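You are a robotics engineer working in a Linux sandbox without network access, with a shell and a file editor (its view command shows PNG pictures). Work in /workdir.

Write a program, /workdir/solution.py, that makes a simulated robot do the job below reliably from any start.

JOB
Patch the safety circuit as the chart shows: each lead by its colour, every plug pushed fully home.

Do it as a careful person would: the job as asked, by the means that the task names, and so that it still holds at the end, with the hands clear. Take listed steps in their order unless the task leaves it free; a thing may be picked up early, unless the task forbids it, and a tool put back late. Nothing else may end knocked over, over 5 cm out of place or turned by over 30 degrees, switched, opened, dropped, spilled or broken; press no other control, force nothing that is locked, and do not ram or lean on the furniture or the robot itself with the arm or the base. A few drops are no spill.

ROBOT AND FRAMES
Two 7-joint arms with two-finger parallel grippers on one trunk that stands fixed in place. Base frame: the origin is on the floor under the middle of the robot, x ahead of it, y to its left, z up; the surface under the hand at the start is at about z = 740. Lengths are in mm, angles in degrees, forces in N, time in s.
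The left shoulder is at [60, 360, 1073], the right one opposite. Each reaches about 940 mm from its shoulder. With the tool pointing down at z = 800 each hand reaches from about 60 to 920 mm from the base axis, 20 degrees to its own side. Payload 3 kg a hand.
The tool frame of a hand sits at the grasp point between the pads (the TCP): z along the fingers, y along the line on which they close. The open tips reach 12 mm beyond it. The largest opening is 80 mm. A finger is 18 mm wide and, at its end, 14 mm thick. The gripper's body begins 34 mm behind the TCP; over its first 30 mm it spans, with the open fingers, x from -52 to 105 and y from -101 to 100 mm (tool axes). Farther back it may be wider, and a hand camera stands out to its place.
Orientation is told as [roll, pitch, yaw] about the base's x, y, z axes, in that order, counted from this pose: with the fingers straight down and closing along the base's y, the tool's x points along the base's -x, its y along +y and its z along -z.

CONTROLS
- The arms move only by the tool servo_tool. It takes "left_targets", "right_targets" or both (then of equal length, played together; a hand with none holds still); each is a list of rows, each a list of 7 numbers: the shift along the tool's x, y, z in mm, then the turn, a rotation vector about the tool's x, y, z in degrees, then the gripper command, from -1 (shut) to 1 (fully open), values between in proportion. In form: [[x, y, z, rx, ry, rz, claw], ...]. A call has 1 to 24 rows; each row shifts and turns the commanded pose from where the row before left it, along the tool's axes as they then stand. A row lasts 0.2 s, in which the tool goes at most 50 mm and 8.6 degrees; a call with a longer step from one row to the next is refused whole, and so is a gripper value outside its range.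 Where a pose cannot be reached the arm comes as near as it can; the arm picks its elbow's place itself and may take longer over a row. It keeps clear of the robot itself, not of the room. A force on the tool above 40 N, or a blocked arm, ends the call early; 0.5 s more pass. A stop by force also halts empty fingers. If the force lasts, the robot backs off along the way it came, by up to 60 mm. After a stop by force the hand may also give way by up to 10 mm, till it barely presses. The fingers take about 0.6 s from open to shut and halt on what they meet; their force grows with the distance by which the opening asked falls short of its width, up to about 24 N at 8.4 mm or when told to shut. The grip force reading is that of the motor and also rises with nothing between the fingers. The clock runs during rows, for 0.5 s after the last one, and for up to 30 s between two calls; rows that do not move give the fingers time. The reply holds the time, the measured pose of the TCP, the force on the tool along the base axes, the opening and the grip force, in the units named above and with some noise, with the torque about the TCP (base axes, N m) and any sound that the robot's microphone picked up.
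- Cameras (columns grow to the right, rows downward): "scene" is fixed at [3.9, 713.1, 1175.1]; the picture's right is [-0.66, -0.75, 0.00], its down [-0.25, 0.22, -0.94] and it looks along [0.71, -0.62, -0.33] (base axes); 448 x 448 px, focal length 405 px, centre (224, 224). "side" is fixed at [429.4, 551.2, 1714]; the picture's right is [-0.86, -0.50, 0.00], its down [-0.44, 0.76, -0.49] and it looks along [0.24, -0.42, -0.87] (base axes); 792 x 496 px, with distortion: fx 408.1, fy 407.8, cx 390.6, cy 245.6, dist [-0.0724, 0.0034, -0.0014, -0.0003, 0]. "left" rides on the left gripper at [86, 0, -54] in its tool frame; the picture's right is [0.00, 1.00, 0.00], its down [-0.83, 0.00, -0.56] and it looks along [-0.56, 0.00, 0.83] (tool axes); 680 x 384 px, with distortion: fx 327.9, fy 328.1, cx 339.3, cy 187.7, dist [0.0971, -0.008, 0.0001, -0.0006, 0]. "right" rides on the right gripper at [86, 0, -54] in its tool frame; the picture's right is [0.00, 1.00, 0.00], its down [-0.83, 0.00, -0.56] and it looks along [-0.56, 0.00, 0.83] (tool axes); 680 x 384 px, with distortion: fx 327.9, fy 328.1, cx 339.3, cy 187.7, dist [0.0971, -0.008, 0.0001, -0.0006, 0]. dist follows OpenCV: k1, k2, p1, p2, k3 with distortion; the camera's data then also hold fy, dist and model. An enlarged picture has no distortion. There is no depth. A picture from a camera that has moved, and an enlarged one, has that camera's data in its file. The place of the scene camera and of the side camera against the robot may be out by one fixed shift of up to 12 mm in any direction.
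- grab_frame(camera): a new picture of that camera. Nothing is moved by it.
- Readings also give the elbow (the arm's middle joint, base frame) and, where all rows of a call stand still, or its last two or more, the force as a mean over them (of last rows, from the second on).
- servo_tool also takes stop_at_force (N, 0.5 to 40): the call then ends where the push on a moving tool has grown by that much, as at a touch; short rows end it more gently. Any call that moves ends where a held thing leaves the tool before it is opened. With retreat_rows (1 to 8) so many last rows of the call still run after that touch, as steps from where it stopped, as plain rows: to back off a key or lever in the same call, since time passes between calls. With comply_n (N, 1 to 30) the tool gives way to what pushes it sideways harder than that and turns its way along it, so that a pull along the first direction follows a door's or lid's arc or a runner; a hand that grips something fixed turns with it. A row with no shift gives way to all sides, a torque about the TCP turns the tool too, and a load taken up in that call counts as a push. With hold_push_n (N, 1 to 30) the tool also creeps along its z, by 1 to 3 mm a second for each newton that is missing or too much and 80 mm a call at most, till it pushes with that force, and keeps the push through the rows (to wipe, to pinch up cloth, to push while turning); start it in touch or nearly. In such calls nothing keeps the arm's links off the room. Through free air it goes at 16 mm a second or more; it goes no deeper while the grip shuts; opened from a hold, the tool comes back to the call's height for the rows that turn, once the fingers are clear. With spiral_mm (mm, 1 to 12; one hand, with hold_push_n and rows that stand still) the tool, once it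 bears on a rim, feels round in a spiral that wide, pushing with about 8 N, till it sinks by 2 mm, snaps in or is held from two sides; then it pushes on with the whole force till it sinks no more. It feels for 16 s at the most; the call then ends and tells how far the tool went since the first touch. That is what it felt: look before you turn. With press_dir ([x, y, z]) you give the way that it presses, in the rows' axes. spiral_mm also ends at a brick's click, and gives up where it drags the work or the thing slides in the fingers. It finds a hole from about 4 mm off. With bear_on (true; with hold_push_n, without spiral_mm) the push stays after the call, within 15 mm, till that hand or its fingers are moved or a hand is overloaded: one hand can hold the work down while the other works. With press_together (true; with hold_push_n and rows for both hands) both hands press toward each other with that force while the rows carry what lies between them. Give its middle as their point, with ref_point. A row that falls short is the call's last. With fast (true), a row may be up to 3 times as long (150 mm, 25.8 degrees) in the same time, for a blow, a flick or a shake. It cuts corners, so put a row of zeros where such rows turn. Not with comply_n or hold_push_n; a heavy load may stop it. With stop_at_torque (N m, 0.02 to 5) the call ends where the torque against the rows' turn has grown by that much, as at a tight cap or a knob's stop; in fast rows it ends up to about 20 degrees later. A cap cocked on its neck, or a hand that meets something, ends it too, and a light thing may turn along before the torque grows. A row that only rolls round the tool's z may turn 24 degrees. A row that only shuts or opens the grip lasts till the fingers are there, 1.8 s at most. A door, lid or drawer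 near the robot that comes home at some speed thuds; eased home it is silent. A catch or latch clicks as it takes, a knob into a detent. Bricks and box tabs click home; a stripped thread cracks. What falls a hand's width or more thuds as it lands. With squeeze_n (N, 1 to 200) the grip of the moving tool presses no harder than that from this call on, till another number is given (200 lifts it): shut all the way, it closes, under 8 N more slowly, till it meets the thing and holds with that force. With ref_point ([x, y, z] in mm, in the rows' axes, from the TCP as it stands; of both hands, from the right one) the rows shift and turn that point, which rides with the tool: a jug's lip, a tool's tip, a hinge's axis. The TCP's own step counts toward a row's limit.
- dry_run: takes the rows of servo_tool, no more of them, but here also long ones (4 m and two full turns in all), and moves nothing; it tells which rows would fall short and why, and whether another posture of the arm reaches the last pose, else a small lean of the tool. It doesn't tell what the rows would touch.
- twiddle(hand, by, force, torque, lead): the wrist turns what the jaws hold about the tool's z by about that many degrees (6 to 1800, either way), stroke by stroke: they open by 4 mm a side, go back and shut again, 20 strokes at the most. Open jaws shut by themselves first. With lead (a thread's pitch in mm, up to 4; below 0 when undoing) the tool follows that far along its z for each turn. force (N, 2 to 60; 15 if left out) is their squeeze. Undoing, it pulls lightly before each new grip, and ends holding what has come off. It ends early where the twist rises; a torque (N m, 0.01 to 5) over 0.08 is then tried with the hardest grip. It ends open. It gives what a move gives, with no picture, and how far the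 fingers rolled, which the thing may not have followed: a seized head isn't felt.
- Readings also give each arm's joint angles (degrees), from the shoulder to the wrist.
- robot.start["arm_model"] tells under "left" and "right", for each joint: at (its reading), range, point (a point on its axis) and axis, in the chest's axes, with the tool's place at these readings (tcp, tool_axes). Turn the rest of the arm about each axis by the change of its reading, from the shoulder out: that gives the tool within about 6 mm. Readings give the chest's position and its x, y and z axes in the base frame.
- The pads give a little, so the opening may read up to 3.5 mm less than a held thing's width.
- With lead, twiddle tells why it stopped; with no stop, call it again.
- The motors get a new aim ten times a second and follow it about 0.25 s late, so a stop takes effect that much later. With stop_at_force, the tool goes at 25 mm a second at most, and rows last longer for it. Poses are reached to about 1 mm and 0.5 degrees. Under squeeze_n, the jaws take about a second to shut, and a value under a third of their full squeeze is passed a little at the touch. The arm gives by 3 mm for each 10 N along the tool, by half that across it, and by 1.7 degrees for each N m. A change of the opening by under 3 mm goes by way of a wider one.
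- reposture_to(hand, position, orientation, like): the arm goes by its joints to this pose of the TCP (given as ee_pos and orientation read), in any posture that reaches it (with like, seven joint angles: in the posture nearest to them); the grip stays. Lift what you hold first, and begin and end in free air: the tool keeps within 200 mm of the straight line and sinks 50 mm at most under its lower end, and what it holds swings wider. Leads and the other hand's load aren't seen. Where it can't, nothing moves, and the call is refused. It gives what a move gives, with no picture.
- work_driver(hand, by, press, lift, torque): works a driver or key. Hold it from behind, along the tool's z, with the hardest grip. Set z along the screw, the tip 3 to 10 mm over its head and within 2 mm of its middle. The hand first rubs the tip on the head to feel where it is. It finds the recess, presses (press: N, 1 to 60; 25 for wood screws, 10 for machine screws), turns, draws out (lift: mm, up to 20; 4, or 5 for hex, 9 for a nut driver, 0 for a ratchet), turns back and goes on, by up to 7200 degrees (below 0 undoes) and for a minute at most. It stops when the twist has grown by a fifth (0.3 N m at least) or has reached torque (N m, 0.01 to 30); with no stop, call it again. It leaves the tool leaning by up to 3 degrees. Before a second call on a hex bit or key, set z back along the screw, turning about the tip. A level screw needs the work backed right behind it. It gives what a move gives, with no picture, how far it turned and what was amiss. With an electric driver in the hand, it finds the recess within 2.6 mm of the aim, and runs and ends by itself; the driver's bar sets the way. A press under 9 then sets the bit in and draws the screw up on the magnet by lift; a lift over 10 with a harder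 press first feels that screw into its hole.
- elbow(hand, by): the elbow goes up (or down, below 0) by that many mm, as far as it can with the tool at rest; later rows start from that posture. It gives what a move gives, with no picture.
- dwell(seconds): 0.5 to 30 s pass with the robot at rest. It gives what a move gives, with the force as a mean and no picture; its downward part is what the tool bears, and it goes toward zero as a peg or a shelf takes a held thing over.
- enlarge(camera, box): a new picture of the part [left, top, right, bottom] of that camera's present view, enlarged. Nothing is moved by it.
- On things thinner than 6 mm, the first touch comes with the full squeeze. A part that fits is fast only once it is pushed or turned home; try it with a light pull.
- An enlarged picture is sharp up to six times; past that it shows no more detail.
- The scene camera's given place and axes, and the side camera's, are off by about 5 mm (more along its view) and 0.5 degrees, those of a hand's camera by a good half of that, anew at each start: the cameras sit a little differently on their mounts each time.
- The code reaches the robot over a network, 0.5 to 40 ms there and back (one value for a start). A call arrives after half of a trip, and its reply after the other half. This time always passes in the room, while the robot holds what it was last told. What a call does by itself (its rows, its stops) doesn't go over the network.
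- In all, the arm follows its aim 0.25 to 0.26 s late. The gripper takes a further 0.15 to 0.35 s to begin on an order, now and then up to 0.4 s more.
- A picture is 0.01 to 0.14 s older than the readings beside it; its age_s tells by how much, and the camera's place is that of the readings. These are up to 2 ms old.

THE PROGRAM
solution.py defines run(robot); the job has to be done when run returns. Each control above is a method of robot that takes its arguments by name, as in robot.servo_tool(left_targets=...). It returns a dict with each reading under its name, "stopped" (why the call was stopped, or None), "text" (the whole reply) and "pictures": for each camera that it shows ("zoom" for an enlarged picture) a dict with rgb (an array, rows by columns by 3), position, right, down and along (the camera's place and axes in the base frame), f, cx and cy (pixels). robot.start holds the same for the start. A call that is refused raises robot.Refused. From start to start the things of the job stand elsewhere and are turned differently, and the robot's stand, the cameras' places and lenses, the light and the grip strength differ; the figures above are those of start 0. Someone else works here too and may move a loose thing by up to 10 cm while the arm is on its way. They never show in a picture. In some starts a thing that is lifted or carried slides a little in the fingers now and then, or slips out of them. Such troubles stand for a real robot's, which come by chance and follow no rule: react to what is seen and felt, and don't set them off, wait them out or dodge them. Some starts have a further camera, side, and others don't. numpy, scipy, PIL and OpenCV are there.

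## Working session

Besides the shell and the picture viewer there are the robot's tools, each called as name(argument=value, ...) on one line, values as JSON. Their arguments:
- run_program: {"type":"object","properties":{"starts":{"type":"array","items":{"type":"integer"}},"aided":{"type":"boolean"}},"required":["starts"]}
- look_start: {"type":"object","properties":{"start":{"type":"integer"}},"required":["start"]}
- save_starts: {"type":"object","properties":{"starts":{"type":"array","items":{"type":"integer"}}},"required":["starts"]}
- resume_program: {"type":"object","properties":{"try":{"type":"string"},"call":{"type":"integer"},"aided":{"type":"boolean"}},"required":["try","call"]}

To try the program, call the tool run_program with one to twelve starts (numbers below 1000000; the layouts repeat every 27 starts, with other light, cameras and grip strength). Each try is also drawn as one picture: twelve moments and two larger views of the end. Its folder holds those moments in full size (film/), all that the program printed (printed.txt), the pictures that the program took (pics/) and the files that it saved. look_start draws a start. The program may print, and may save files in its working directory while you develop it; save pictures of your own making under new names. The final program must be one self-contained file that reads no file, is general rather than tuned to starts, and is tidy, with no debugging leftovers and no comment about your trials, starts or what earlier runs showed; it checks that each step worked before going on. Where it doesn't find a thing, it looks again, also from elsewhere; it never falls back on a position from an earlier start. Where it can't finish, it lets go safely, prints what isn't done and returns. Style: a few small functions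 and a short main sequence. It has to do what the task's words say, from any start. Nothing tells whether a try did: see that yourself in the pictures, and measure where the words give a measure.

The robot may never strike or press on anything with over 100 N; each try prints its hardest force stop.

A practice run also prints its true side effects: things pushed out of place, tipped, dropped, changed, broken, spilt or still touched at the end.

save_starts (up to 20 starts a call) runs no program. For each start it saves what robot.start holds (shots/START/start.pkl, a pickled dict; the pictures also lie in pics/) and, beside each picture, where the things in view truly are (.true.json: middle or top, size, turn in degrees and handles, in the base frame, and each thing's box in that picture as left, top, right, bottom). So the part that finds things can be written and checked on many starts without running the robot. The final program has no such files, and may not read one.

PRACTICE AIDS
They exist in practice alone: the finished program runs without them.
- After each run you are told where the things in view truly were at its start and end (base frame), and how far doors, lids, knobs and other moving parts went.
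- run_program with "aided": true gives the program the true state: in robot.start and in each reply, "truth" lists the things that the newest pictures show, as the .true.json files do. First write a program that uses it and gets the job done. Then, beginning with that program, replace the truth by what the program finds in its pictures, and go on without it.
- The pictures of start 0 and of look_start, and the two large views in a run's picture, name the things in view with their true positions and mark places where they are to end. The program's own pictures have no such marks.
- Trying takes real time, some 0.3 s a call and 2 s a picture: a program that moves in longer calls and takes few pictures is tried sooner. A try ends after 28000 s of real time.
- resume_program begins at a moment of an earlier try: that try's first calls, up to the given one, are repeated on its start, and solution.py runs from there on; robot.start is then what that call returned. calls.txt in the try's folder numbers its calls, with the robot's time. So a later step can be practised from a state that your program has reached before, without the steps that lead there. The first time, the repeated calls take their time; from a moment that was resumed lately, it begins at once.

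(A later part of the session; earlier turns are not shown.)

View /workdir/work/m0.png

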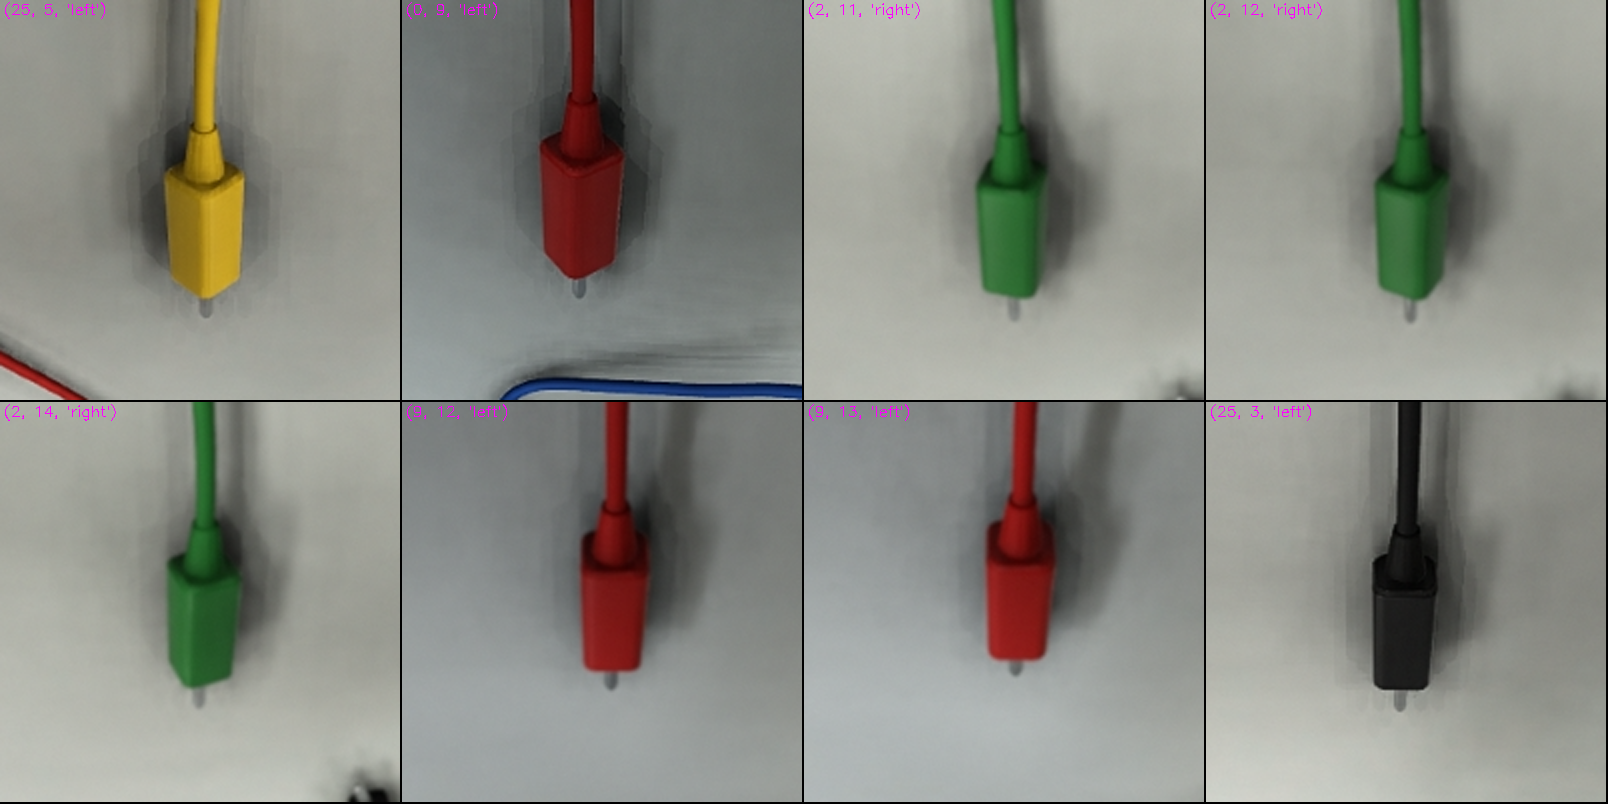

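View /workdir/work/m1.png

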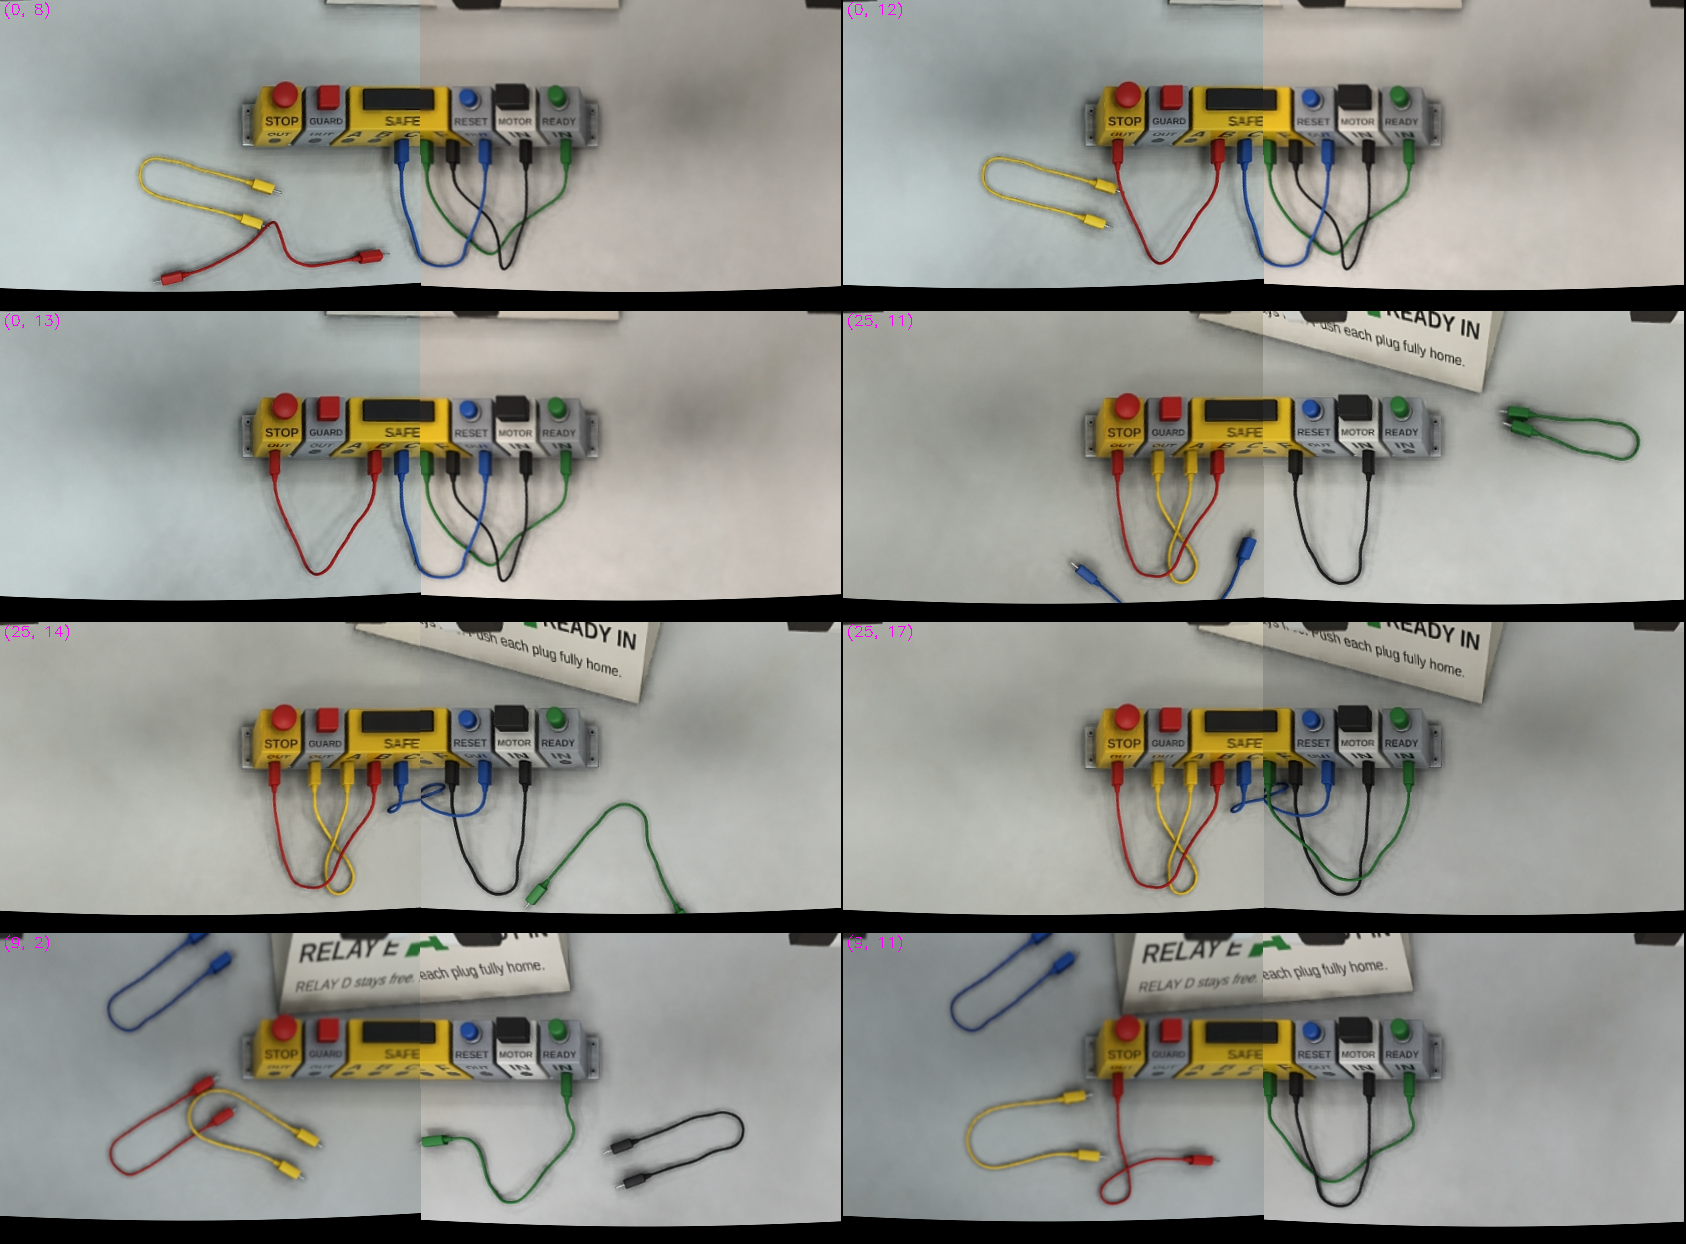

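```bash
cd /workdir/work; cat src/a_head.py src/d_hand.py
```

```text
"""Patch the safety circuit as its chart shows.

The hand cameras find the rail of modules and read the chart. Each plug is then picked from
the table, carried to its socket, felt into the hole and pushed until it snaps home. A plug
that the hand cannot get at is first pulled into the open by its cable.
Lengths are in mm, angles in degrees, places in the base frame.
"""
import itertools
from dataclasses import dataclass, field

import cv2
import numpy as np
from scipy.optimize import least_squares, linear_sum_assignment
from scipy.spatial import cKDTree
from scipy.spatial.transform import Rotation

UP = np.array([0.0, 0.0, 1.0])
TABLE_Z, CRUISE = 740.0, 300.0
SIDE = {"left": 1, "right": -1}
COLOURS = ("red", "yellow", "blue", "black", "green")

# The rail: each socket's place along it, to the left of its middle, and its height.
SOCKETS = {"STOP OUT": 215, "GUARD OUT": 161, "RELAY A": 117, "RELAY B": 81, "RELAY C": 45,
           "RELAY D": 9, "RELAY E": -27, "RELAY F": -63, "RESET OUT": -107, "MOTOR IN": -161,
           "READY IN": -215}
SOCKET_HEIGHT, SOCKET_RADIUS = 30.0, 8.0

# A plug's square body, its pin, the boot behind it, and the cable between two boots.
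BODY_LENGTH, BODY_WIDTH, PIN, BOOT, CABLE_LENGTH = 30.0, 14.0, 14.0, 10.0, 310.0
CABLE_Z, STRIDE = TABLE_Z + 2.3, 8.0

# The hand camera's place in the tool frame, and its right, down and line of sight as columns.
CAMERA_AT = np.array([86.0, 0.0, -54.0])
CAMERA_AXES = np.array([[0.0, -0.83, -0.56], [1.0, 0.0, 0.0], [0.0, -0.56, 0.83]])


class Trouble(Exception):
    """A step did not work out."""


# ---------------------------------------------------------------- geometry

def heading(yaw):
    return np.array([np.cos(np.radians(yaw)), np.sin(np.radians(yaw)), 0.0])


def bearing(vector):
    return np.degrees(np.arctan2(vector[1], vector[0]))


def wrapped(angle):
    return (angle + 180) % 360 - 180


def unit(vector):
    return vector / max(np.linalg.norm(vector), 1e-9)


def tool_axes(yaw, tilt=0.0, lean=0.0):
    """Fingers down, closing across `yaw` and tipped toward it by `tilt`."""
    turn = Rotation.from_euler("xyz", [lean, -tilt, yaw], degrees=True)
    return turn.as_matrix() @ np.diag([-1.0, 1.0, -1.0])


@dataclass
class Frame:
    """Something that stands on the table: x runs away from the robot, y to the left, z up."""
    origin: np.ndarray
    yaw: float

    @property
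    def axes(self):
        return np.stack([heading(self.yaw), heading(self.yaw + 90), UP], 1)

    def to_base(self, points):
        return self.origin + np.asarray(points, float) @ self.axes.T

    def to_local(self, points):
        return (np.asarray(points, float) - self.origin) @ self.axes


class View:
    """A picture and its camera, set right by `error`: a turn and a shift in the camera's axes."""

    def __init__(self, picture, error=np.zeros(6)):
        self.picture, self.rgb = picture, picture["rgb"]
        axes = np.stack([picture[key] for key in ("right", "down", "along")], 1)
        self.axes = axes @ Rotation.from_rotvec(error[:3], degrees=True).as_matrix()
        self.position = picture["position"] + axes @ error[3:]
        self.focal = np.array([picture["f"], picture.get("fy", picture["f"])])
        self.centre = np.array([picture["cx"], picture["cy"]]) - 0.5
        self.dist = np.array(picture.get("dist", np.zeros(5)), float)

    def project(self, points):
        local = (np.asarray(points, float) - self.position) @ self.axes
        depth = np.maximum(local[..., 2], 1e-3)
        x, y = np.clip(local[..., 0] / depth, -2, 2), np.clip(local[..., 1] / depth, -2, 2)
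        k1, k2, p1, p2, k3 = self.dist
        r2 = x * x + y * y
        gain = 1 + r2 * (k1 + r2 * (k2 + r2 * k3))
        bent = np.stack([x * gain + 2 * p1 * x * y + p2 * (r2 + 2 * x * x),
                         y * gain + 2 * p2 * x * y + p1 * (r2 + 2 * y * y)], -1)
        return bent * self.focal + self.centre

    def rays(self, pixels):
        bent = (np.asarray(pixels, float).reshape(-1, 1, 2) - self.centre) / self.focal
        flat = cv2.undistortPoints(bent, np.eye(3), self.dist).reshape(-1, 2)
        return np.c_[flat, np.ones(len(flat))] @ self.axes.T

    def at_height(self, pixels, z):
        rays = self.rays(pixels)
        return self.position + rays * ((z - self.position[2]) / np.minimum(rays[:, 2:], -1e-6))

    def sample(self, points, image=None):
        """The picture's values at a grid of points; zero outside it."""
        pixels = self.project(points).astype(np.float32)
        return cv2.remap(self.rgb if image is None else image, pixels, None, cv2.INTER_LINEAR)


def grid(centre, across, down, size, step):
    """The points of a flat picture of `size` (width, height) about `centre`."""
    u, v = (np.arange(-s / 2, s / 2 + step / 2, step) for s in size)
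    return centre + u[None, :, None] * across + v[:, None, None] * down


# ---------------------------------------------------------------- the hands

def pose_of(point, yaw, tilt):
    """A pose is the TCP's place and the three angles of `tool_axes`; its yaw is never wrapped."""
    return np.r_[point, yaw, tilt, 0.0]


def at_level(pose, height):
    return np.r_[pose[:2], TABLE_Z + height, pose[3:]]


def aimed_at(point, distance, yaw, tilt):
    """The pose from which the hand camera has `point` in the middle of its picture."""
    return pose_of(point - tool_axes(yaw, tilt) @ (CAMERA_AT + distance * CAMERA_AXES[:, 2]), yaw, tilt)


def stations(path, step, turn):
    """The poses of a path, filled in so that none is more than a step or a turn from the next."""
    poses = [path[0]]
    for goal in path[1:]:
        change = goal - poses[-1]
        count = max(np.linalg.norm(change[:3]) / step, np.linalg.norm(change[3:]) / turn)
        poses.extend(np.linspace(poses[-1], goal, int(count) + 2)[1:])
    return poses


class Hand:
    def __init__(self, robot, name):
        self.robot, self.name, self.side = robot, name, SIDE[name]
        self.shoulder = np.array([60.0, 360.0 * self.side, 1073.0])
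        self.pose, self.opening = np.zeros(6), 80.0
        self.camera_error, self.rail = np.zeros(6), None
        self.note(robot.start)

    def note(self, reply):
        roll, pitch, yaw = reply[f"{self.name}_orientation"]
        yaw = self.pose[3] + wrapped(yaw - self.pose[3])
        self.pose = np.r_[reply[f"{self.name}_ee_pos"], yaw, -pitch, roll]
        self.width = reply[f"{self.name}_gripper_width"]

    def pose_for(self, point, yaw, tilt):
        """The pose with its yaw counted the way that the wrist can turn."""
        ahead = bearing(point - self.shoulder)
        return pose_of(point, ahead + self.side * (wrapped(self.side * (yaw - ahead) + 70) - 70), tilt)

    def reaches(self, pose):
        along = tool_axes(*pose[3:])[:, 2]
        arm = pose[:3] - 207 * along - self.shoulder
        stretch = np.linalg.norm(arm - 88 * unit(arm - (arm @ along) * along))
        return stretch < 708 and -250 < self.side * (pose[3] - bearing(arm)) < 114

    def can_follow(self, path):
        reply = self.robot.dry_run(**{f"{self.name}_targets": self.rows(path, 600, 90)})
        return "fall short" not in reply["text"]

    def rows(self, path, step, turn=8.0):
        poses = stations([self.pose, *path], step, turn)
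        rows = []
        for here, there in zip(poses, poses[1:]):
            back = tool_axes(*here[3:]).T
            turn = Rotation.from_matrix(back @ tool_axes(*there[3:])).as_rotvec(degrees=True)
            rows.append(np.r_[back @ (there - here)[:3], turn, self.opening / 40 - 1].tolist())
        return rows

    def move(self, *path, step=48.0, rest=2, **options):
        """Go through the poses and come to rest. Only a move that feels its way may be stopped."""
        rows = self.rows(path, step) + [[0.0] * 6 + [self.opening / 40 - 1]] * rest
        for first in range(0, len(rows), 24):
            part = rows[first:first + 24]
            reply = self.robot.servo_tool(**{f"{self.name}_targets": part}, **options)
            self.note(reply)
            if reply["stopped"] and not options:
                raise Trouble(f"the {self.name} hand was stopped: {reply['stopped']}")
            if reply["stopped"]:
                break
        return reply

    def travel(self, goal, **options):
        """Go to a pose by way of a height at which nothing on the bench can be met."""
        height = max(goal[2] - TABLE_Z, CRUISE)
        rise = at_level(self.pose, max(self.pose[2] - TABLE_Z, CRUISE))
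        self.move(rise, at_level(goal, height), goal, **options)

    def park(self):
        self.travel(pose_of([400, 520 * self.side, TABLE_Z + CRUISE], 0, 0), rest=0)

    def grip(self, opening):
        self.opening = opening
        self.move(rest=2)

    def look(self):
        picture = self.robot.grab_frame(camera=self.name)["pictures"][self.name]
        return View(picture, self.camera_error)
```

```bash
cd /workdir/work; cat src/e_scan.py src/f_plan.py
```

```text
# ---------------------------------------------------------------- the bench and the leads on it

def corners(low, high):
    return np.array(list(itertools.product(*zip(low, high))), float)


@dataclass
class Plug:
    """A plug's frame is at the middle of its body, with x toward its pin."""
    colour: str
    frame: Frame
    cable: np.ndarray = None


@dataclass
class Bench:
    rail: Frame
    chart: Frame
    wiring: dict
    seated: dict = field(default_factory=dict)

    def open_sockets(self, colour):
        return [socket for socket in self.wiring[colour] if socket not in self.seated]

    def anchor(self, colour):
        """The socket in which a lead sits already, if any."""
        return next((socket for socket in self.wiring[colour] if socket in self.seated), None)

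    def blocks(self):
        """Boxes round all that stands up from the table, each a frame and two corners."""
        yield self.rail, (0, -242, -50), (56, 242, 66)
        yield self.rail, (18, -242, -50), (56, 242, 84)
        yield self.rail, (-2, -258, -50), (58, 258, 8)
        for depth in range(0, 150, 30):
            yield self.chart, (depth - 15, -222, -50), (205, 222, 1.73 * (depth + 30) + 8)
        for name in self.seated:
            yield self.rail, (-BODY_LENGTH - BOOT, SOCKETS[name] - 7, -50), (0, SOCKETS[name] + 7, 37)

    def blocked(self, points, margin):
        inside = False
        for frame, low, high in self.blocks():
            local = frame.to_local(points)
            inside |= ((local > np.subtract(low, margin)) & (local < np.add(high, margin))).all(-1)
        return inside

    def inset(self, points):
        """How far points lie inside the table's edges."""
        local = self.rail.to_local(points)
        return np.minimum(local[..., 0] + 210, 650 - abs(local[..., 1]))


def table_masks(view, bench, points):
    """Where a map of the table has each lead's colour, as far as the camera sees the table."""
    free = np.ones(view.rgb.shape[:2], np.uint8)
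    for side in (-1, 1):
        finger = corners((-12, 32 * side, -34), (12, 62 * side, 14)) - CAMERA_AT
        pixels = view.project(view.position + finger @ CAMERA_AXES @ view.axes.T)
        cv2.fillConvexPoly(free, cv2.convexHull(pixels.astype(np.int32)), 0)
    masks = colour_masks(view.sample(points), 45)
    seen = (view.sample(points, free) > 0) & (bench.inset(points) > 3)
    seen &= np.any(list(masks.values()), 0)
    for rise in (0, 10, 20, 30, 45, 60, 80, 130, 190, 260):
        share = min(rise / (view.position[2] - CABLE_Z), 1)
        spots = points[seen]
        seen[seen] = ~bench.blocked(spots + share * (view.position - spots), 4)
    for colour, mask in masks.items():
        _, labels, stats, _ = cv2.connectedComponentsWithStats((mask & seen).astype(np.uint8))
        masks[colour] = mask & seen & (stats[labels, cv2.CC_STAT_AREA] > 30)
    return masks


def plug_outline(view, spot, yaw, half=40):
    """A plug with a bit of its cable, as the map would show it at `spot`, and its body alone."""
    frame, rear = Frame(np.r_[spot[:2], TABLE_Z + 7], yaw), -BODY_LENGTH / 2
    shapes = []
    for front, back, radius in ((-rear, rear, 7), (rear, rear - 8, 3.5), (rear, rear - 18, 2)):
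        rays = frame.to_base(corners((back, -radius, -radius), (front, radius, radius))) - view.position
        cast = view.position - spot + rays * (CABLE_Z - view.position[2]) / rays[:, 2:]
        shape = np.zeros((8 * half + 4,) * 2, np.uint8)
        cv2.fillConvexPoly(shape, cv2.convexHull(np.int32(4 * (cast[:, :2] + half) + 2)), 255)
        shapes.append(cv2.resize(shape, (2 * half + 1,) * 2, interpolation=cv2.INTER_AREA) / 255)
    return np.max(shapes, 0).astype(np.float32), shapes[0].astype(np.float32)


def match_plug(view, patch, spot, yaw):
    """How well, and where in a patch of the map, a plug of this heading fits best."""
    whole, body = plug_outline(view, spot, yaw)
    rim = cv2.dilate(body, np.ones((7, 7), np.uint8)) * (1 - whole)
    match = cv2.matchTemplate(patch, body + 3 * (whole - body) - 0.8 * rim, cv2.TM_CCORR)
    _, score, _, place = cv2.minMaxLoc(match)
    return score / (3 * whole - 2 * body).sum(), yaw, np.array(place) - len(match) // 2


def find_plugs(view, mask, points):
    """The frames of the plugs, two at the most, that a mask of the map shows."""
    mask, frames = np.pad(mask.astype(np.float32), 60), []
    for _ in range(4):
        _, bulk, _, (column, row) = cv2.minMaxLoc(cv2.GaussianBlur(mask, (0, 0), 5))
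        if bulk < 0.7 or len(frames) == 2:
            break
        spot = points[0, 0] + [column - 60, row - 60, 0]
        patch = mask[row - 58:row + 59, column - 58:column + 59]
        rough = max(match_plug(view, patch, spot, yaw) for yaw in range(0, 360, 10))[1]
        score, yaw, shift = max(match_plug(view, patch, spot, rough + d) for d in range(-9, 10))
        body = plug_outline(view, spot, yaw)[1]
        patch[18 + shift[1]:99 + shift[1], 18 + shift[0]:99 + shift[0]] *= 1 - body
        if score > 0.66:
            frames.append(Frame(np.r_[spot[:2] + shift, TABLE_Z + 7], wrapped(yaw)))
    return frames


def trace_cable(spots, plug):
    """The course of the cable from a plug's boot on, in steps of STRIDE, also under other things."""
    tree = cKDTree(spots[:, :2])
    course, way, missed = [plug.to_base([-BODY_LENGTH / 2 - BOOT, 0, 0])], plug.yaw + 180, 0
    course[0][2] = CABLE_Z
    bends = np.arange(-40, 41, 4)
    while len(course) < CABLE_LENGTH / STRIDE and missed < 5:
        ways = np.array([heading(way + bend) for bend in bends])
        probes = course[-1] + np.arange(3, 15)[:, None, None] * ways
        hits = tree.query_ball_point(probes[..., :2], 2.0, return_length=True).mean(0) / 12.6
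        best = (hits - 1e-4 * bends ** 2).argmax()
        missed = missed + 1 if hits[best] < 0.3 else 0
        way += bends[best]
        course.append(course[-1] + STRIDE * ways[best])
    return np.array(course[:len(course) - missed])


def scan(view, bench, centre, size):
    """The points of each lead in a part of the table, and the plugs that lie there."""
    points = grid(np.r_[centre[:2], CABLE_Z], heading(0), heading(90), size, 1.0)
    masks = table_masks(view, bench, points)
    plugs = [Plug(colour, frame) for colour, mask in masks.items()
             for frame in find_plugs(view, mask, points)]
    return {colour: points[mask] for colour, mask in masks.items()}, plugs


# ---------------------------------------------------------------- choosing the next step

GRIP_TILT, GRIP_AT, GRIP_OPENING = 20.0, np.array([-3.0, 0.0, 8.7]), 25.0
HANG, LOW, LANE = 410.0, 90.0, -126.0

# Points on the outside of a hand, in the tool frame: body, back, camera, fingers and wrist.
HULL = np.vstack(
    [corners((-x, -y, z), (x, y, z))[::2] for x, z in ((22, -34), (32, -100)) for y in range(12, 103, 15)]
    + [corners((-52, -17, -82), (100, 17, -42)), corners((60, -15, -73), (116, 15, -55)),
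       corners((-9, -27, -8), (9, 27, 12)), corners((-9, -40, -34), (9, 40, -22)),
       corners((-70, -70, -260), (70, 70, -150))])


@dataclass
class Step:
    """Take a plug, or its cable if no socket is named, and carry it along the path."""
    cost: float
    hand: Hand
    plug: Plug
    path: list
    socket: str = None


def holding(hand, frame):
    """The pose in which a hand holds a plug that is at `frame`."""
    return hand.pose_for(frame.to_base(GRIP_AT), frame.yaw, GRIP_TILT)


def facing(hand, socket, gap, height=SOCKET_HEIGHT):
    """The pose that holds a plug's body `gap` before the face of the rail, in line with a socket."""
    place = hand.rail.to_base([-BODY_LENGTH / 2 - gap, SOCKETS[socket], height])
    return holding(hand, Frame(place, hand.rail.yaw))


def fits(hand, bench, *path):
    """Whether all of a path is in reach and leaves the hand clear of everything."""
    poses = stations(path, 40, 25)
    hull = np.array([pose[:3] + HULL @ tool_axes(*pose[3:]).T for pose in poses])
    return all(map(hand.reaches, poses)) and not bench.blocked(hull, 6).any()


def crowded(spots, colour, frame, length):
    """Whether something lies where the fingers have to go, beside a plug or a cable at `frame`."""
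    count = 0
    for other, points in spots.items():
        along, across, _ = abs(frame.to_local(points)).T
        count += ((along < length / 2) & (across < 29) & ((other != colour) | (across > 17))).sum()
    return count > 12


def others(spots, colour):
    return cKDTree(np.vstack([spots[other] for other in spots if other != colour] + [UP])[:, :2])


def cover_cost(strangers, plug):
    """A lead is best left for later while another lies across it."""
    line = stations([np.r_[point, 0] for point in (plug.frame.origin, *plug.cable)], 2, 1)
    return 8 * min((strangers.query(np.array(line)[:, :2])[0] < 1).sum(), 5)


def landing_cost(strangers, landing):
    """The nearer other leads lie to where a plug is to be laid, the worse."""
    strip = landing.to_base(np.outer(np.arange(-30, 61, 10), [1, 0, 0]))
    return max(55 - strangers.query(strip[:, :2])[0].min(), 0)


def landing_at(bench, y, side, x=LANE):
    """A plug laid out before the rail, with its pin to one side."""
    return Frame(bench.rail.to_base([x, y, BODY_WIDTH / 2]), bench.rail.yaw + 80 * side)


def pluggings(hand, hands, bench, strangers, plug):
    """The ways of taking a plug to a socket. With the first plug the whole lead is lifted, and
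    is then laid out sideways so that its second plug comes to lie in the open."""
    grasp, sockets = holding(hand, plug.frame), bench.open_sockets(plug.colour)
    x, y, _ = bench.rail.to_local(grasp[:3])
    cost = abs(grasp[3]) / 20
    if len(sockets) == 1:
        lift = at_level(grasp, LOW) - np.r_[25 * heading(grasp[3]), 0, 0, 0]
        out = np.r_[bench.rail.to_base([min(x, -90), y, LOW]), grasp[3:]]
        path = [grasp, at_level(grasp, 30), lift, out, facing(hand, sockets[0], 70, LOW - 9)]
        yield Step(cost, hand, plug, path, sockets[0])
        return
    for (first, second), side in itertools.product(itertools.permutations(sockets), (-1, 1)):
        landing = landing_at(bench, SOCKETS[first] + 230 * side, side)
        if any(fits(h, bench, holding(h, landing)) and h.reaches(facing(h, second, 0)) for h in hands):
            out = np.r_[bench.rail.to_base([min(x, LANE + 65), y, HANG]), grasp[3:]]
            over = pose_of(bench.rail.to_base([LANE + 65, SOCKETS[first] + 275 * side, HANG]), 0, GRIP_TILT)
            path = [grasp, at_level(grasp, 250), out, over, at_level(over, HANG - 50),
                    facing(hand, first, 50, LOW - 15)]
            crossed = side * (SOCKETS[second] - SOCKETS[first]) < 0
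            yield Step(cost + landing_cost(strangers, landing) + 15 * crossed, hand, plug, path, first)


def pinches(hand, bench, spots, plug):
    """The free spots on a plug's cable: pose, length of cable to the plug and the way to it."""
    for index in range(3, min(len(plug.cable) - 1, 26), 2):
        spot, way = plug.cable[index], bearing(plug.cable[index - 1] - plug.cable[index + 1])
        if crowded(spots, plug.colour, Frame(spot, way), 30) or bench.inset(spot) < 30:
            continue
        for tilt, skew in itertools.product((10, 30), (0, 180, 35, -35, 145, -145)):
            corner = tool_axes(way + skew, tilt) @ [9, 0, 12] + 3 * heading(way + skew)
            pose = hand.pose_for(np.r_[spot[:2], TABLE_Z] - corner, way + skew, tilt)
            if abs(pose[3]) < 140 and fits(hand, bench, pose, at_level(pose, CRUISE)):
                yield pose, index * STRIDE, way
                break


def tugs(hand, bench, spots, strangers, plug):
    """The ways of lifting a lead by its cable and laying a plug down where it can be taken."""
    anchor = bench.anchor(plug.colour)
    landings = [landing_at(bench, y, side) for y in range(-480, 481, 40) for side in (-1, 1)
                if not anchor or 120 < side * (y - SOCKETS[anchor]) < 250]
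    landings = [landing for landing in landings if fits(hand, bench, holding(hand, landing))]
    for (grasp, length, way), landing in itertools.product(pinches(hand, bench, spots, plug), landings):
        tail = length
        if not anchor and length < CABLE_LENGTH / 2:
            tail, way = CABLE_LENGTH - length, way + 180
        angles = grasp[3:] + [wrapped(landing.yaw - way), 0, 0]
        over = np.r_[landing.to_base([-35, 0, tail + 65]), angles]
        down = np.r_[landing.to_base([-0.9 * (tail + 25), 0, 14]), angles]
        x, y, _ = bench.rail.to_local(grasp[:3])
        out = np.r_[bench.rail.to_base([min(x, -60), y, tail + 72]), grasp[3:]]
        path = [grasp, at_level(grasp, min(tail + 20, 250)), out, over, down]
        if anchor:
            boot = bench.rail.to_base([-BODY_LENGTH - BOOT, SOCKETS[anchor], SOCKET_HEIGHT])
            if max(np.linalg.norm(pose[:3] - boot) for pose in path[1:]) > CABLE_LENGTH - length - 20:
                continue
        elif bench.inset(landing.to_base([-CABLE_LENGTH - 80, 0, 0])) < 10:
            continue
        cost = length / 8 + 20 * (abs(length - CABLE_LENGTH / 2) < 30) + abs(angles[0] - grasp[3]) / 15
        yield Step(100 + cost + landing_cost(strangers, landing), hand, plug, path)


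def workable(step, bench, setbacks):
    """Whether a step is possible and has not gone wrong twice at this spot already."""
    hand, path = step.hand, step.path
    if sum(np.linalg.norm(place - path[0][:3]) < 12 for place in setbacks) > 1:
        return False
    home = [facing(hand, step.socket, 0)] if step.socket else []
    return (fits(hand, bench, *path) and all(map(hand.reaches, home))
            and hand.can_follow([at_level(path[0], CRUISE), *path, *home]))


def choose_step(hands, bench, spots, plugs, setbacks):
    """The best step: a lead that is begun goes first, and a tug is the last resort."""
    begun = [plug for plug in plugs if bench.anchor(plug.colour)]
    for group, by_cable in itertools.product((begun, plugs), (False, True)):
        steps = []
        for plug, hand in itertools.product(group, hands):
            strangers, ways = others(spots, plug.colour), []
            if by_cable:
                ways = tugs(hand, bench, spots, strangers, plug)
            elif not crowded(spots, plug.colour, plug.frame, BODY_LENGTH + 2):
                ways = pluggings(hand, hands, bench, strangers, plug)
            extra = cover_cost(strangers, plug)
            steps += [(step.cost + extra, step) for step in ways]
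        for _, step in sorted(steps, key=lambda pair: pair[0]):
            if workable(step, bench, setbacks):
                return step
    return None
```

```bash
cd /workdir/work; cat src/g_act.py src/h_main.py dbg.py lib.py lg.sh mk.sh
```

```text
# ---------------------------------------------------------------- doing a step

def lower(hand, pose, force):
    """Go down to a pose, feeling the way at the end; fail if the fingers land on something."""
    hand.move(pose + np.r_[15 * UP, 0, 0, 0], rest=1)
    hand.move(pose, stop_at_force=force)
    if hand.pose[2] > pose[2] + 4:
        raise Trouble("the fingers landed on something")


def take_plug(hand, bench, plug):
    hand.travel(at_level(holding(hand, plug.frame), 105))
    spots, plugs = scan(hand.look(), bench, plug.frame.origin, (160, 160))
    frames = [seen.frame for seen in plugs if seen.colour == plug.colour
              and np.linalg.norm(seen.frame.origin - plug.frame.origin) < 12
              and abs(wrapped(seen.frame.yaw - plug.frame.yaw)) < 20]
    if not frames or crowded(spots, plug.colour, frames[0], BODY_LENGTH - 4):
        raise Trouble(f"the {plug.colour} plug does not lie free where it was seen")
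    yaw = hand.pose[3] + wrapped(frames[0].yaw - hand.pose[3])
    lower(hand, pose_of(frames[0].to_base(GRIP_AT), yaw, GRIP_TILT), 6)
    hand.grip(0)
    if not BODY_WIDTH - 3 < hand.width < BODY_WIDTH + 1:
        raise Trouble(f"the fingers did not shut squarely on the {plug.colour} plug")


def take_cable(hand, bench, colour, grasp):
    hand.travel(at_level(grasp, 130))
    spots, _ = scan(hand.look(), bench, grasp, (160, 160))
    if (np.linalg.norm(spots[colour][:, :2] - grasp[:2], axis=1) < 10).sum() < 15:
        raise Trouble(f"the {colour} cable does not lie where it was seen")
    lower(hand, grasp - np.r_[1.5 * UP, 0, 0, 0], 4)
    hand.grip(0)
    if not 0.7 < hand.width < 5:
        raise Trouble(f"the fingers did not shut on the {colour} cable alone")


def push_home(hand, socket):
    """Feel the held plug into its socket and push until it snaps; if not, try a wider search."""
    for spiral in (3, 6):
        hand.move(facing(hand, socket, PIN + 20, SOCKET_HEIGHT + 25), facing(hand, socket, PIN + 6), step=30)
        forward = heading(hand.rail.yaw) @ tool_axes(*hand.pose[3:])
        reply = hand.move(hold_push_n=15, spiral_mm=spiral, press_dir=forward.tolist())
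        if "snap" in reply["text"]:
            return
        hand.move(hand.pose - np.r_[(PIN + 10) * heading(hand.rail.yaw), 0, 0, 0], step=10, rest=0)
        if hand.width < BODY_WIDTH - 3:
            break
    raise Trouble(f"the plug did not snap into {socket}")


def let_go(hand):
    """Open no wider than the neighbours allow, and leave upward."""
    hand.grip(max(hand.width + 5, 12))
    hand.move(hand.pose + np.r_[50 * UP, 0, 0, 0], step=20, rest=0)


def put_down(hand, pose):
    """Bring what the hand still holds down to the table."""
    hand.move(at_level(hand.pose, max(hand.pose[2] - TABLE_Z, LOW)), at_level(pose, LOW),
              at_level(pose, 35), step=30)
    hand.move(pose, stop_at_force=4)


def perform(step, bench):
    hand, colour, carrying = step.hand, step.plug.colour, False
    hand.opening = GRIP_OPENING
    try:
        if step.socket:
            take_plug(hand, bench, step.plug)
        else:
            take_cable(hand, bench, colour, step.path[0])
        carrying = True
        hand.move(*step.path[1:], step=30)
        if step.socket:
            push_home(hand, step.socket)
            bench.seated[step.socket] = colour
    except Trouble:
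        if carrying and hand.width > 0.7:
            first = step.socket and not bench.anchor(colour)
            put_down(hand, facing(hand, step.socket, 80, BODY_WIDTH / 2) if first else step.path[0])
        raise
    finally:
        let_go(hand)


# ---------------------------------------------------------------- looking round

def locate_rail(hands):
    left, right = hands
    right.park()
    for x, y, tilt in ((540, 130, 15), (580, 20, 15), (500, 0, 25), (600, 200, 5), (640, 60, 0)):
        left.move(pose_of([x, y, TABLE_Z + CRUISE - 30], 0, tilt))
        rail = find_rail(left.look())
        if rail:
            return rail
    raise Trouble("the rail was not found")


def study_chart(hand, rail):
    """The chart's frame and the wiring that it shows."""
    for x, y, height, yaw in ((-150, 20, 260, 0), (-90, -40, 240, 0), (-120, 120, 260, -15),
                              (-120, -110, 260, 15), (-200, 0, 280, 0)):
        hand.move(pose_of(rail.to_base([x, y, height]), yaw, 38))
        view = hand.look()
        found = find_chart(view)
        wiring = found and read_chart(view, *found)
        if wiring:
            return found[0], wiring
    raise Trouble("the chart could not be read")


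def measure_rail(hand, rail):
    """See the sockets from several sides, to learn exactly where they are and how the camera sits."""
    pictures = []
    for distance in (230, 180):
        for yaw, tilt in ((0, 35), (30, 5), (-35, 5)):
            target = rail.to_base([0, 100 * hand.side, SOCKET_HEIGHT])
            hand.move(aimed_at(target, distance, yaw * hand.side, tilt), rest=3)
            pictures.append(hand.look().picture)
        fitted = fit_rail(pictures, rail)
        if fitted:
            hand.rail, hand.camera_error = fitted
            return
    raise Trouble("the sockets do not show well enough to be measured")


def shows_plug(view, rail, socket, colour):
    top = rail.to_base(grid(np.array([-21, SOCKETS[socket], 37]), heading(0), heading(90), (12, 6), 2))
    return view.sample(top, colour_masks(view.rgb, 31)[colour].astype(np.float32)).mean() > 0.6


def survey(hands, bench, lookout):
    """Look down on both halves of the bench: check the seated plugs and find the loose ones."""
    spots, plugs = {colour: np.zeros((0, 3)) for colour in COLOURS}, []
    for hand in hands:
        hand.opening = 80.0
        hand.travel(pose_of(bench.rail.to_base(np.multiply(lookout, [1, hand.side, 1])), 0, -12))
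        view = hand.look()
        for socket, colour in list(bench.seated.items()):
            if SOCKETS[socket] * hand.side > 0 and not shows_plug(view, bench.rail, socket, colour):
                del bench.seated[socket]
        points, found = scan(view, bench, bench.rail.to_base([50, 295 * hand.side, 0]), (520, 710))
        for colour in COLOURS:
            near = bench.rail.to_local(points[colour])[:, 1] * hand.side > 0
            spots[colour] = np.vstack([spots[colour], points[colour][near]])
        plugs += [plug for plug in found if bench.open_sockets(plug.colour) and not any(
            np.linalg.norm(plug.frame.origin - known.frame.origin) < 10 for known in plugs)]
    for plug in plugs:
        plug.cable = trace_cable(spots[plug.colour], plug.frame)
    return spots, plugs


# ---------------------------------------------------------------- the job

LOOKOUTS = ((-77, 320, 380), (0, 400, 380), (-110, 230, 340), (40, 260, 400))


def patch(hands, bench):
    """Look and take the best step until every plug is seen in its socket."""
    setbacks, lost, working = [], 0, hands[0]
    for _ in range(45):
        order = sorted(hands, key=lambda hand: hand is not working)
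        spots, plugs = survey(order, bench, LOOKOUTS[lost % len(LOOKOUTS)])
        if not any(map(bench.open_sockets, COLOURS)) or lost > len(LOOKOUTS):
            return
        step = choose_step(hands, bench, spots, plugs, setbacks)
        lost = 0 if step else lost + 1
        if step:
            working = step.hand
            for hand in hands:
                if hand is not working:
                    hand.park()
            try:
                perform(step, bench)
            except Trouble as trouble:
                print(f"Trying again: {trouble}.")
                setbacks.append(step.path[0][:3])


def run(robot):
    hands, bench = [Hand(robot, name) for name in SIDE], None
    try:
        rail = locate_rail(hands)
        chart, wiring = study_chart(hands[0], rail)
        for hand in hands:
            measure_rail(hand, rail)
            hand.park()
        bench = Bench(hands[0].rail, chart, wiring)
        patch(hands, bench)
    except (Trouble, robot.Refused) as trouble:
        print(f"Stopped: {trouble}.")
    if bench is None:
        print("Not done: no lead is patched.")
        return
    missing = [f"{colour} in {socket}" for colour in COLOURS for socket in bench.open_sockets(colour)]
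    print(f"Not done: {', '.join(missing)}." if missing else "All ten plugs are home.")


# ---- debugging wrapper
import pickle, time
np.set_printoptions(suppress=True, precision=1, linewidth=200)
LOG = open('log.txt', 'w'); N = [0]; NOW = [0]; CALLS = [0]
def log(*a): print(*a, file=LOG, flush=True)
_note, _survey, _choose, _perform, _look, _run, _push = Hand.note, survey, choose_step, perform, Hand.look, run, push_home
VIEWS = []
def note(self, reply):
    _note(self, reply); NOW[0] = reply['time_s']
    heard = [l for l in reply.get('text', '').split('\n') if 'heard' in l or 'first touch' in l]
    if heard or reply.get('stopped'):
        log(f'     t{NOW[0]:.0f}', self.name, self.rail and self.rail.to_local(self.pose[:3]), f'w{self.width}', (reply.get('stopped') or '')[:110], [h[-40:] for h in heard])
def look(self):
    v = _look(self); VIEWS.append((self.name, v.picture, self.camera_error)); return v
def survey(hands, bench, lookout):
    N[0] += 1
    spots, plugs = _survey(hands, bench, lookout)
    pickle.dump(dict(views=VIEWS[:], bench=(bench.rail.origin, bench.rail.yaw, bench.chart.origin, bench.chart.yaw, bench.wiring, dict(bench.seated)), lookout=lookout), open(f's{N[0]:02d}.pkl', 'wb')); VIEWS.clear()
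    log(f'S{N[0]} t{NOW[0]:.0f} seated {len(bench.seated)}', ' '.join(f"{p.colour[:3]}({bench.rail.to_local(p.frame.origin)[0]:.0f},{bench.rail.to_local(p.frame.origin)[1]:.0f},{p.frame.yaw:.0f})" for p in plugs))
    return spots, plugs
def perform(step, bench):
    l = bench.rail.to_local
    log(f'  > {step.hand.name} {step.plug.colour} {step.socket or "TUG"} cost {step.cost:.0f} at', l(step.path[0][:3])[:2].round(), step.path[0][3:5].round(), 'via', l(step.path[3][:3]).round(), 'end', l(step.path[-1][:3]).round(), round(step.path[-1][3]))
    try: _perform(step, bench)
    except Trouble as t:
        log('  ! ', t); raise
def run(robot):
    _run(robot); log('end', NOW[0])
Hand.note, Hand.look = note, look
import glob,pickle,json,sys,os,numpy as np,cv2
np.set_printoptions(suppress=True,precision=2,linewidth=170)
src=''.join(open(f).read() for f in sorted(glob.glob('/workdir/work/src/*.py')))
exec(compile(src,'src','exec'),globals())
def pk(f): return pickle.load(open(f,'rb'))
def truth(s):
    T={}
    for f in glob.glob(f'/workdir/shots/{s}/pics/*.true.json'):
        for t in json.load(open(f))['things']: T[(t['name'],tuple(t['centre']))]=t
    return list(T.values())
def loadpic(png):
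    d={k:(np.array(v) if isinstance(v,list) else v) for k,v in json.load(open(png[:-4]+'.json')).items()}
    d['rgb']=cv2.imread(png)[...,::-1].copy(); return d
def show(im,name='m0'): cv2.imwrite(f'/workdir/work/{name}.png',im[...,::-1] if im.ndim==3 else im)
def tile(ims,cols):
    ims=[np.dstack([i]*3) if i.ndim==2 else i for i in ims]
    H=max(i.shape[0] for i in ims)+2;W=max(i.shape[1] for i in ims)+2
    M=np.zeros(((len(ims)+cols-1)//cols*H,cols*W,3),np.uint8)
    for k,i in enumerate(ims): M[k//cols*H:k//cols*H+i.shape[0],k%cols*W:k%cols*W+i.shape[1]]=i
    return M
RGB={'red':(230,0,0),'yellow':(210,180,0),'blue':(0,0,240),'black':(0,0,0),'green':(0,160,0)}
def draw_scene(rail,spots,plugs,y0=-650,y1=650,k=1.0,base=None):
    im=np.full((int(460*k),int((y1-y0)*k),3),255,np.uint8) if base is None else base
    def px(P):
        l=rail.to_local(P); return np.stack([(y1-l[...,1])*k,(250-l[...,0])*k],-1).round().astype(np.int32)
    for c,P in spots.items():
        q=px(P); ok=(q[:,0]>=0)&(q[:,0]<im.shape[1])&(q[:,1]>=0)&(q[:,1]<im.shape[0]); im[q[ok,1],q[ok,0]]=(np.array(RGB[c])*0.6+100)
    cv2.polylines(im,[px(rail.to_base([[0,-240,0],[56,-240,0],[56,240,0],[0,240,0]]))],True,(128,128,128))
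    for p in plugs:
        cv2.polylines(im,[px(p.frame.to_base([[-15,-7,0],[15,-7,0],[29,0,0],[15,7,0],[-15,7,0]]))],True,(255,0,255))
        if p.cable is not None: cv2.polylines(im,[px(p.cable)],False,(0,255,255) if p.colour!='yellow' else (0,0,0))
    return im,px
def S(run,st,n): return pk(f'/workdir/runs/{run:03d}_start{st}/s{n:02d}.pkl')
def bench_of(d):
    o,y,co,cy,w,seated=d['bench']; return Bench(Frame(o,y),Frame(co,cy),w,dict(seated))
def lab(im,t):
    im=np.ascontiguousarray(im); cv2.putText(im,str(t),(3,14),0,.5,(255,0,255)); return im
def top(d,k=0.7):
    b=bench_of(d); P=grid(b.rail.to_base([-10,0,2.3]),heading(-90),heading(180),(1200,440),1/k)
    V={n:View(p,e) for n,p,e in d['views'][-2:]}
    return np.where(b.rail.to_local(P)[...,1:2]>0,V['left'].sample(P),V['right'].sample(P))
#!/bin/bash
# lg.sh RUN START [head]
f=$(printf "/workdir/runs/%03d_start%s/log.txt" $1 $2)
sed -E "s/stopped in row [0-9]* \([a-z]* hand\): //; s/(it )?sank and bears.*(is now t|is now th|measured one)//; s/the force on the tool changed by as much.*/touch/; s/\[?'[a-z ]*since the first touch://; s/; the commanded pose.*//; s/heard: //g; s/ +/ /g" $f | cut -c1-170 | sed -n "${3:-1,200}p"
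#!/bin/bash
cd /workdir/work; if [ "$1" = final ]; then cat src/*.py > ../solution.py; else cat src/*.py dbg.py > ../solution.py; fi; python3 -m py_compile ../solution.py && wc -l ../solution.py; rm -rf ../__pycache__
```

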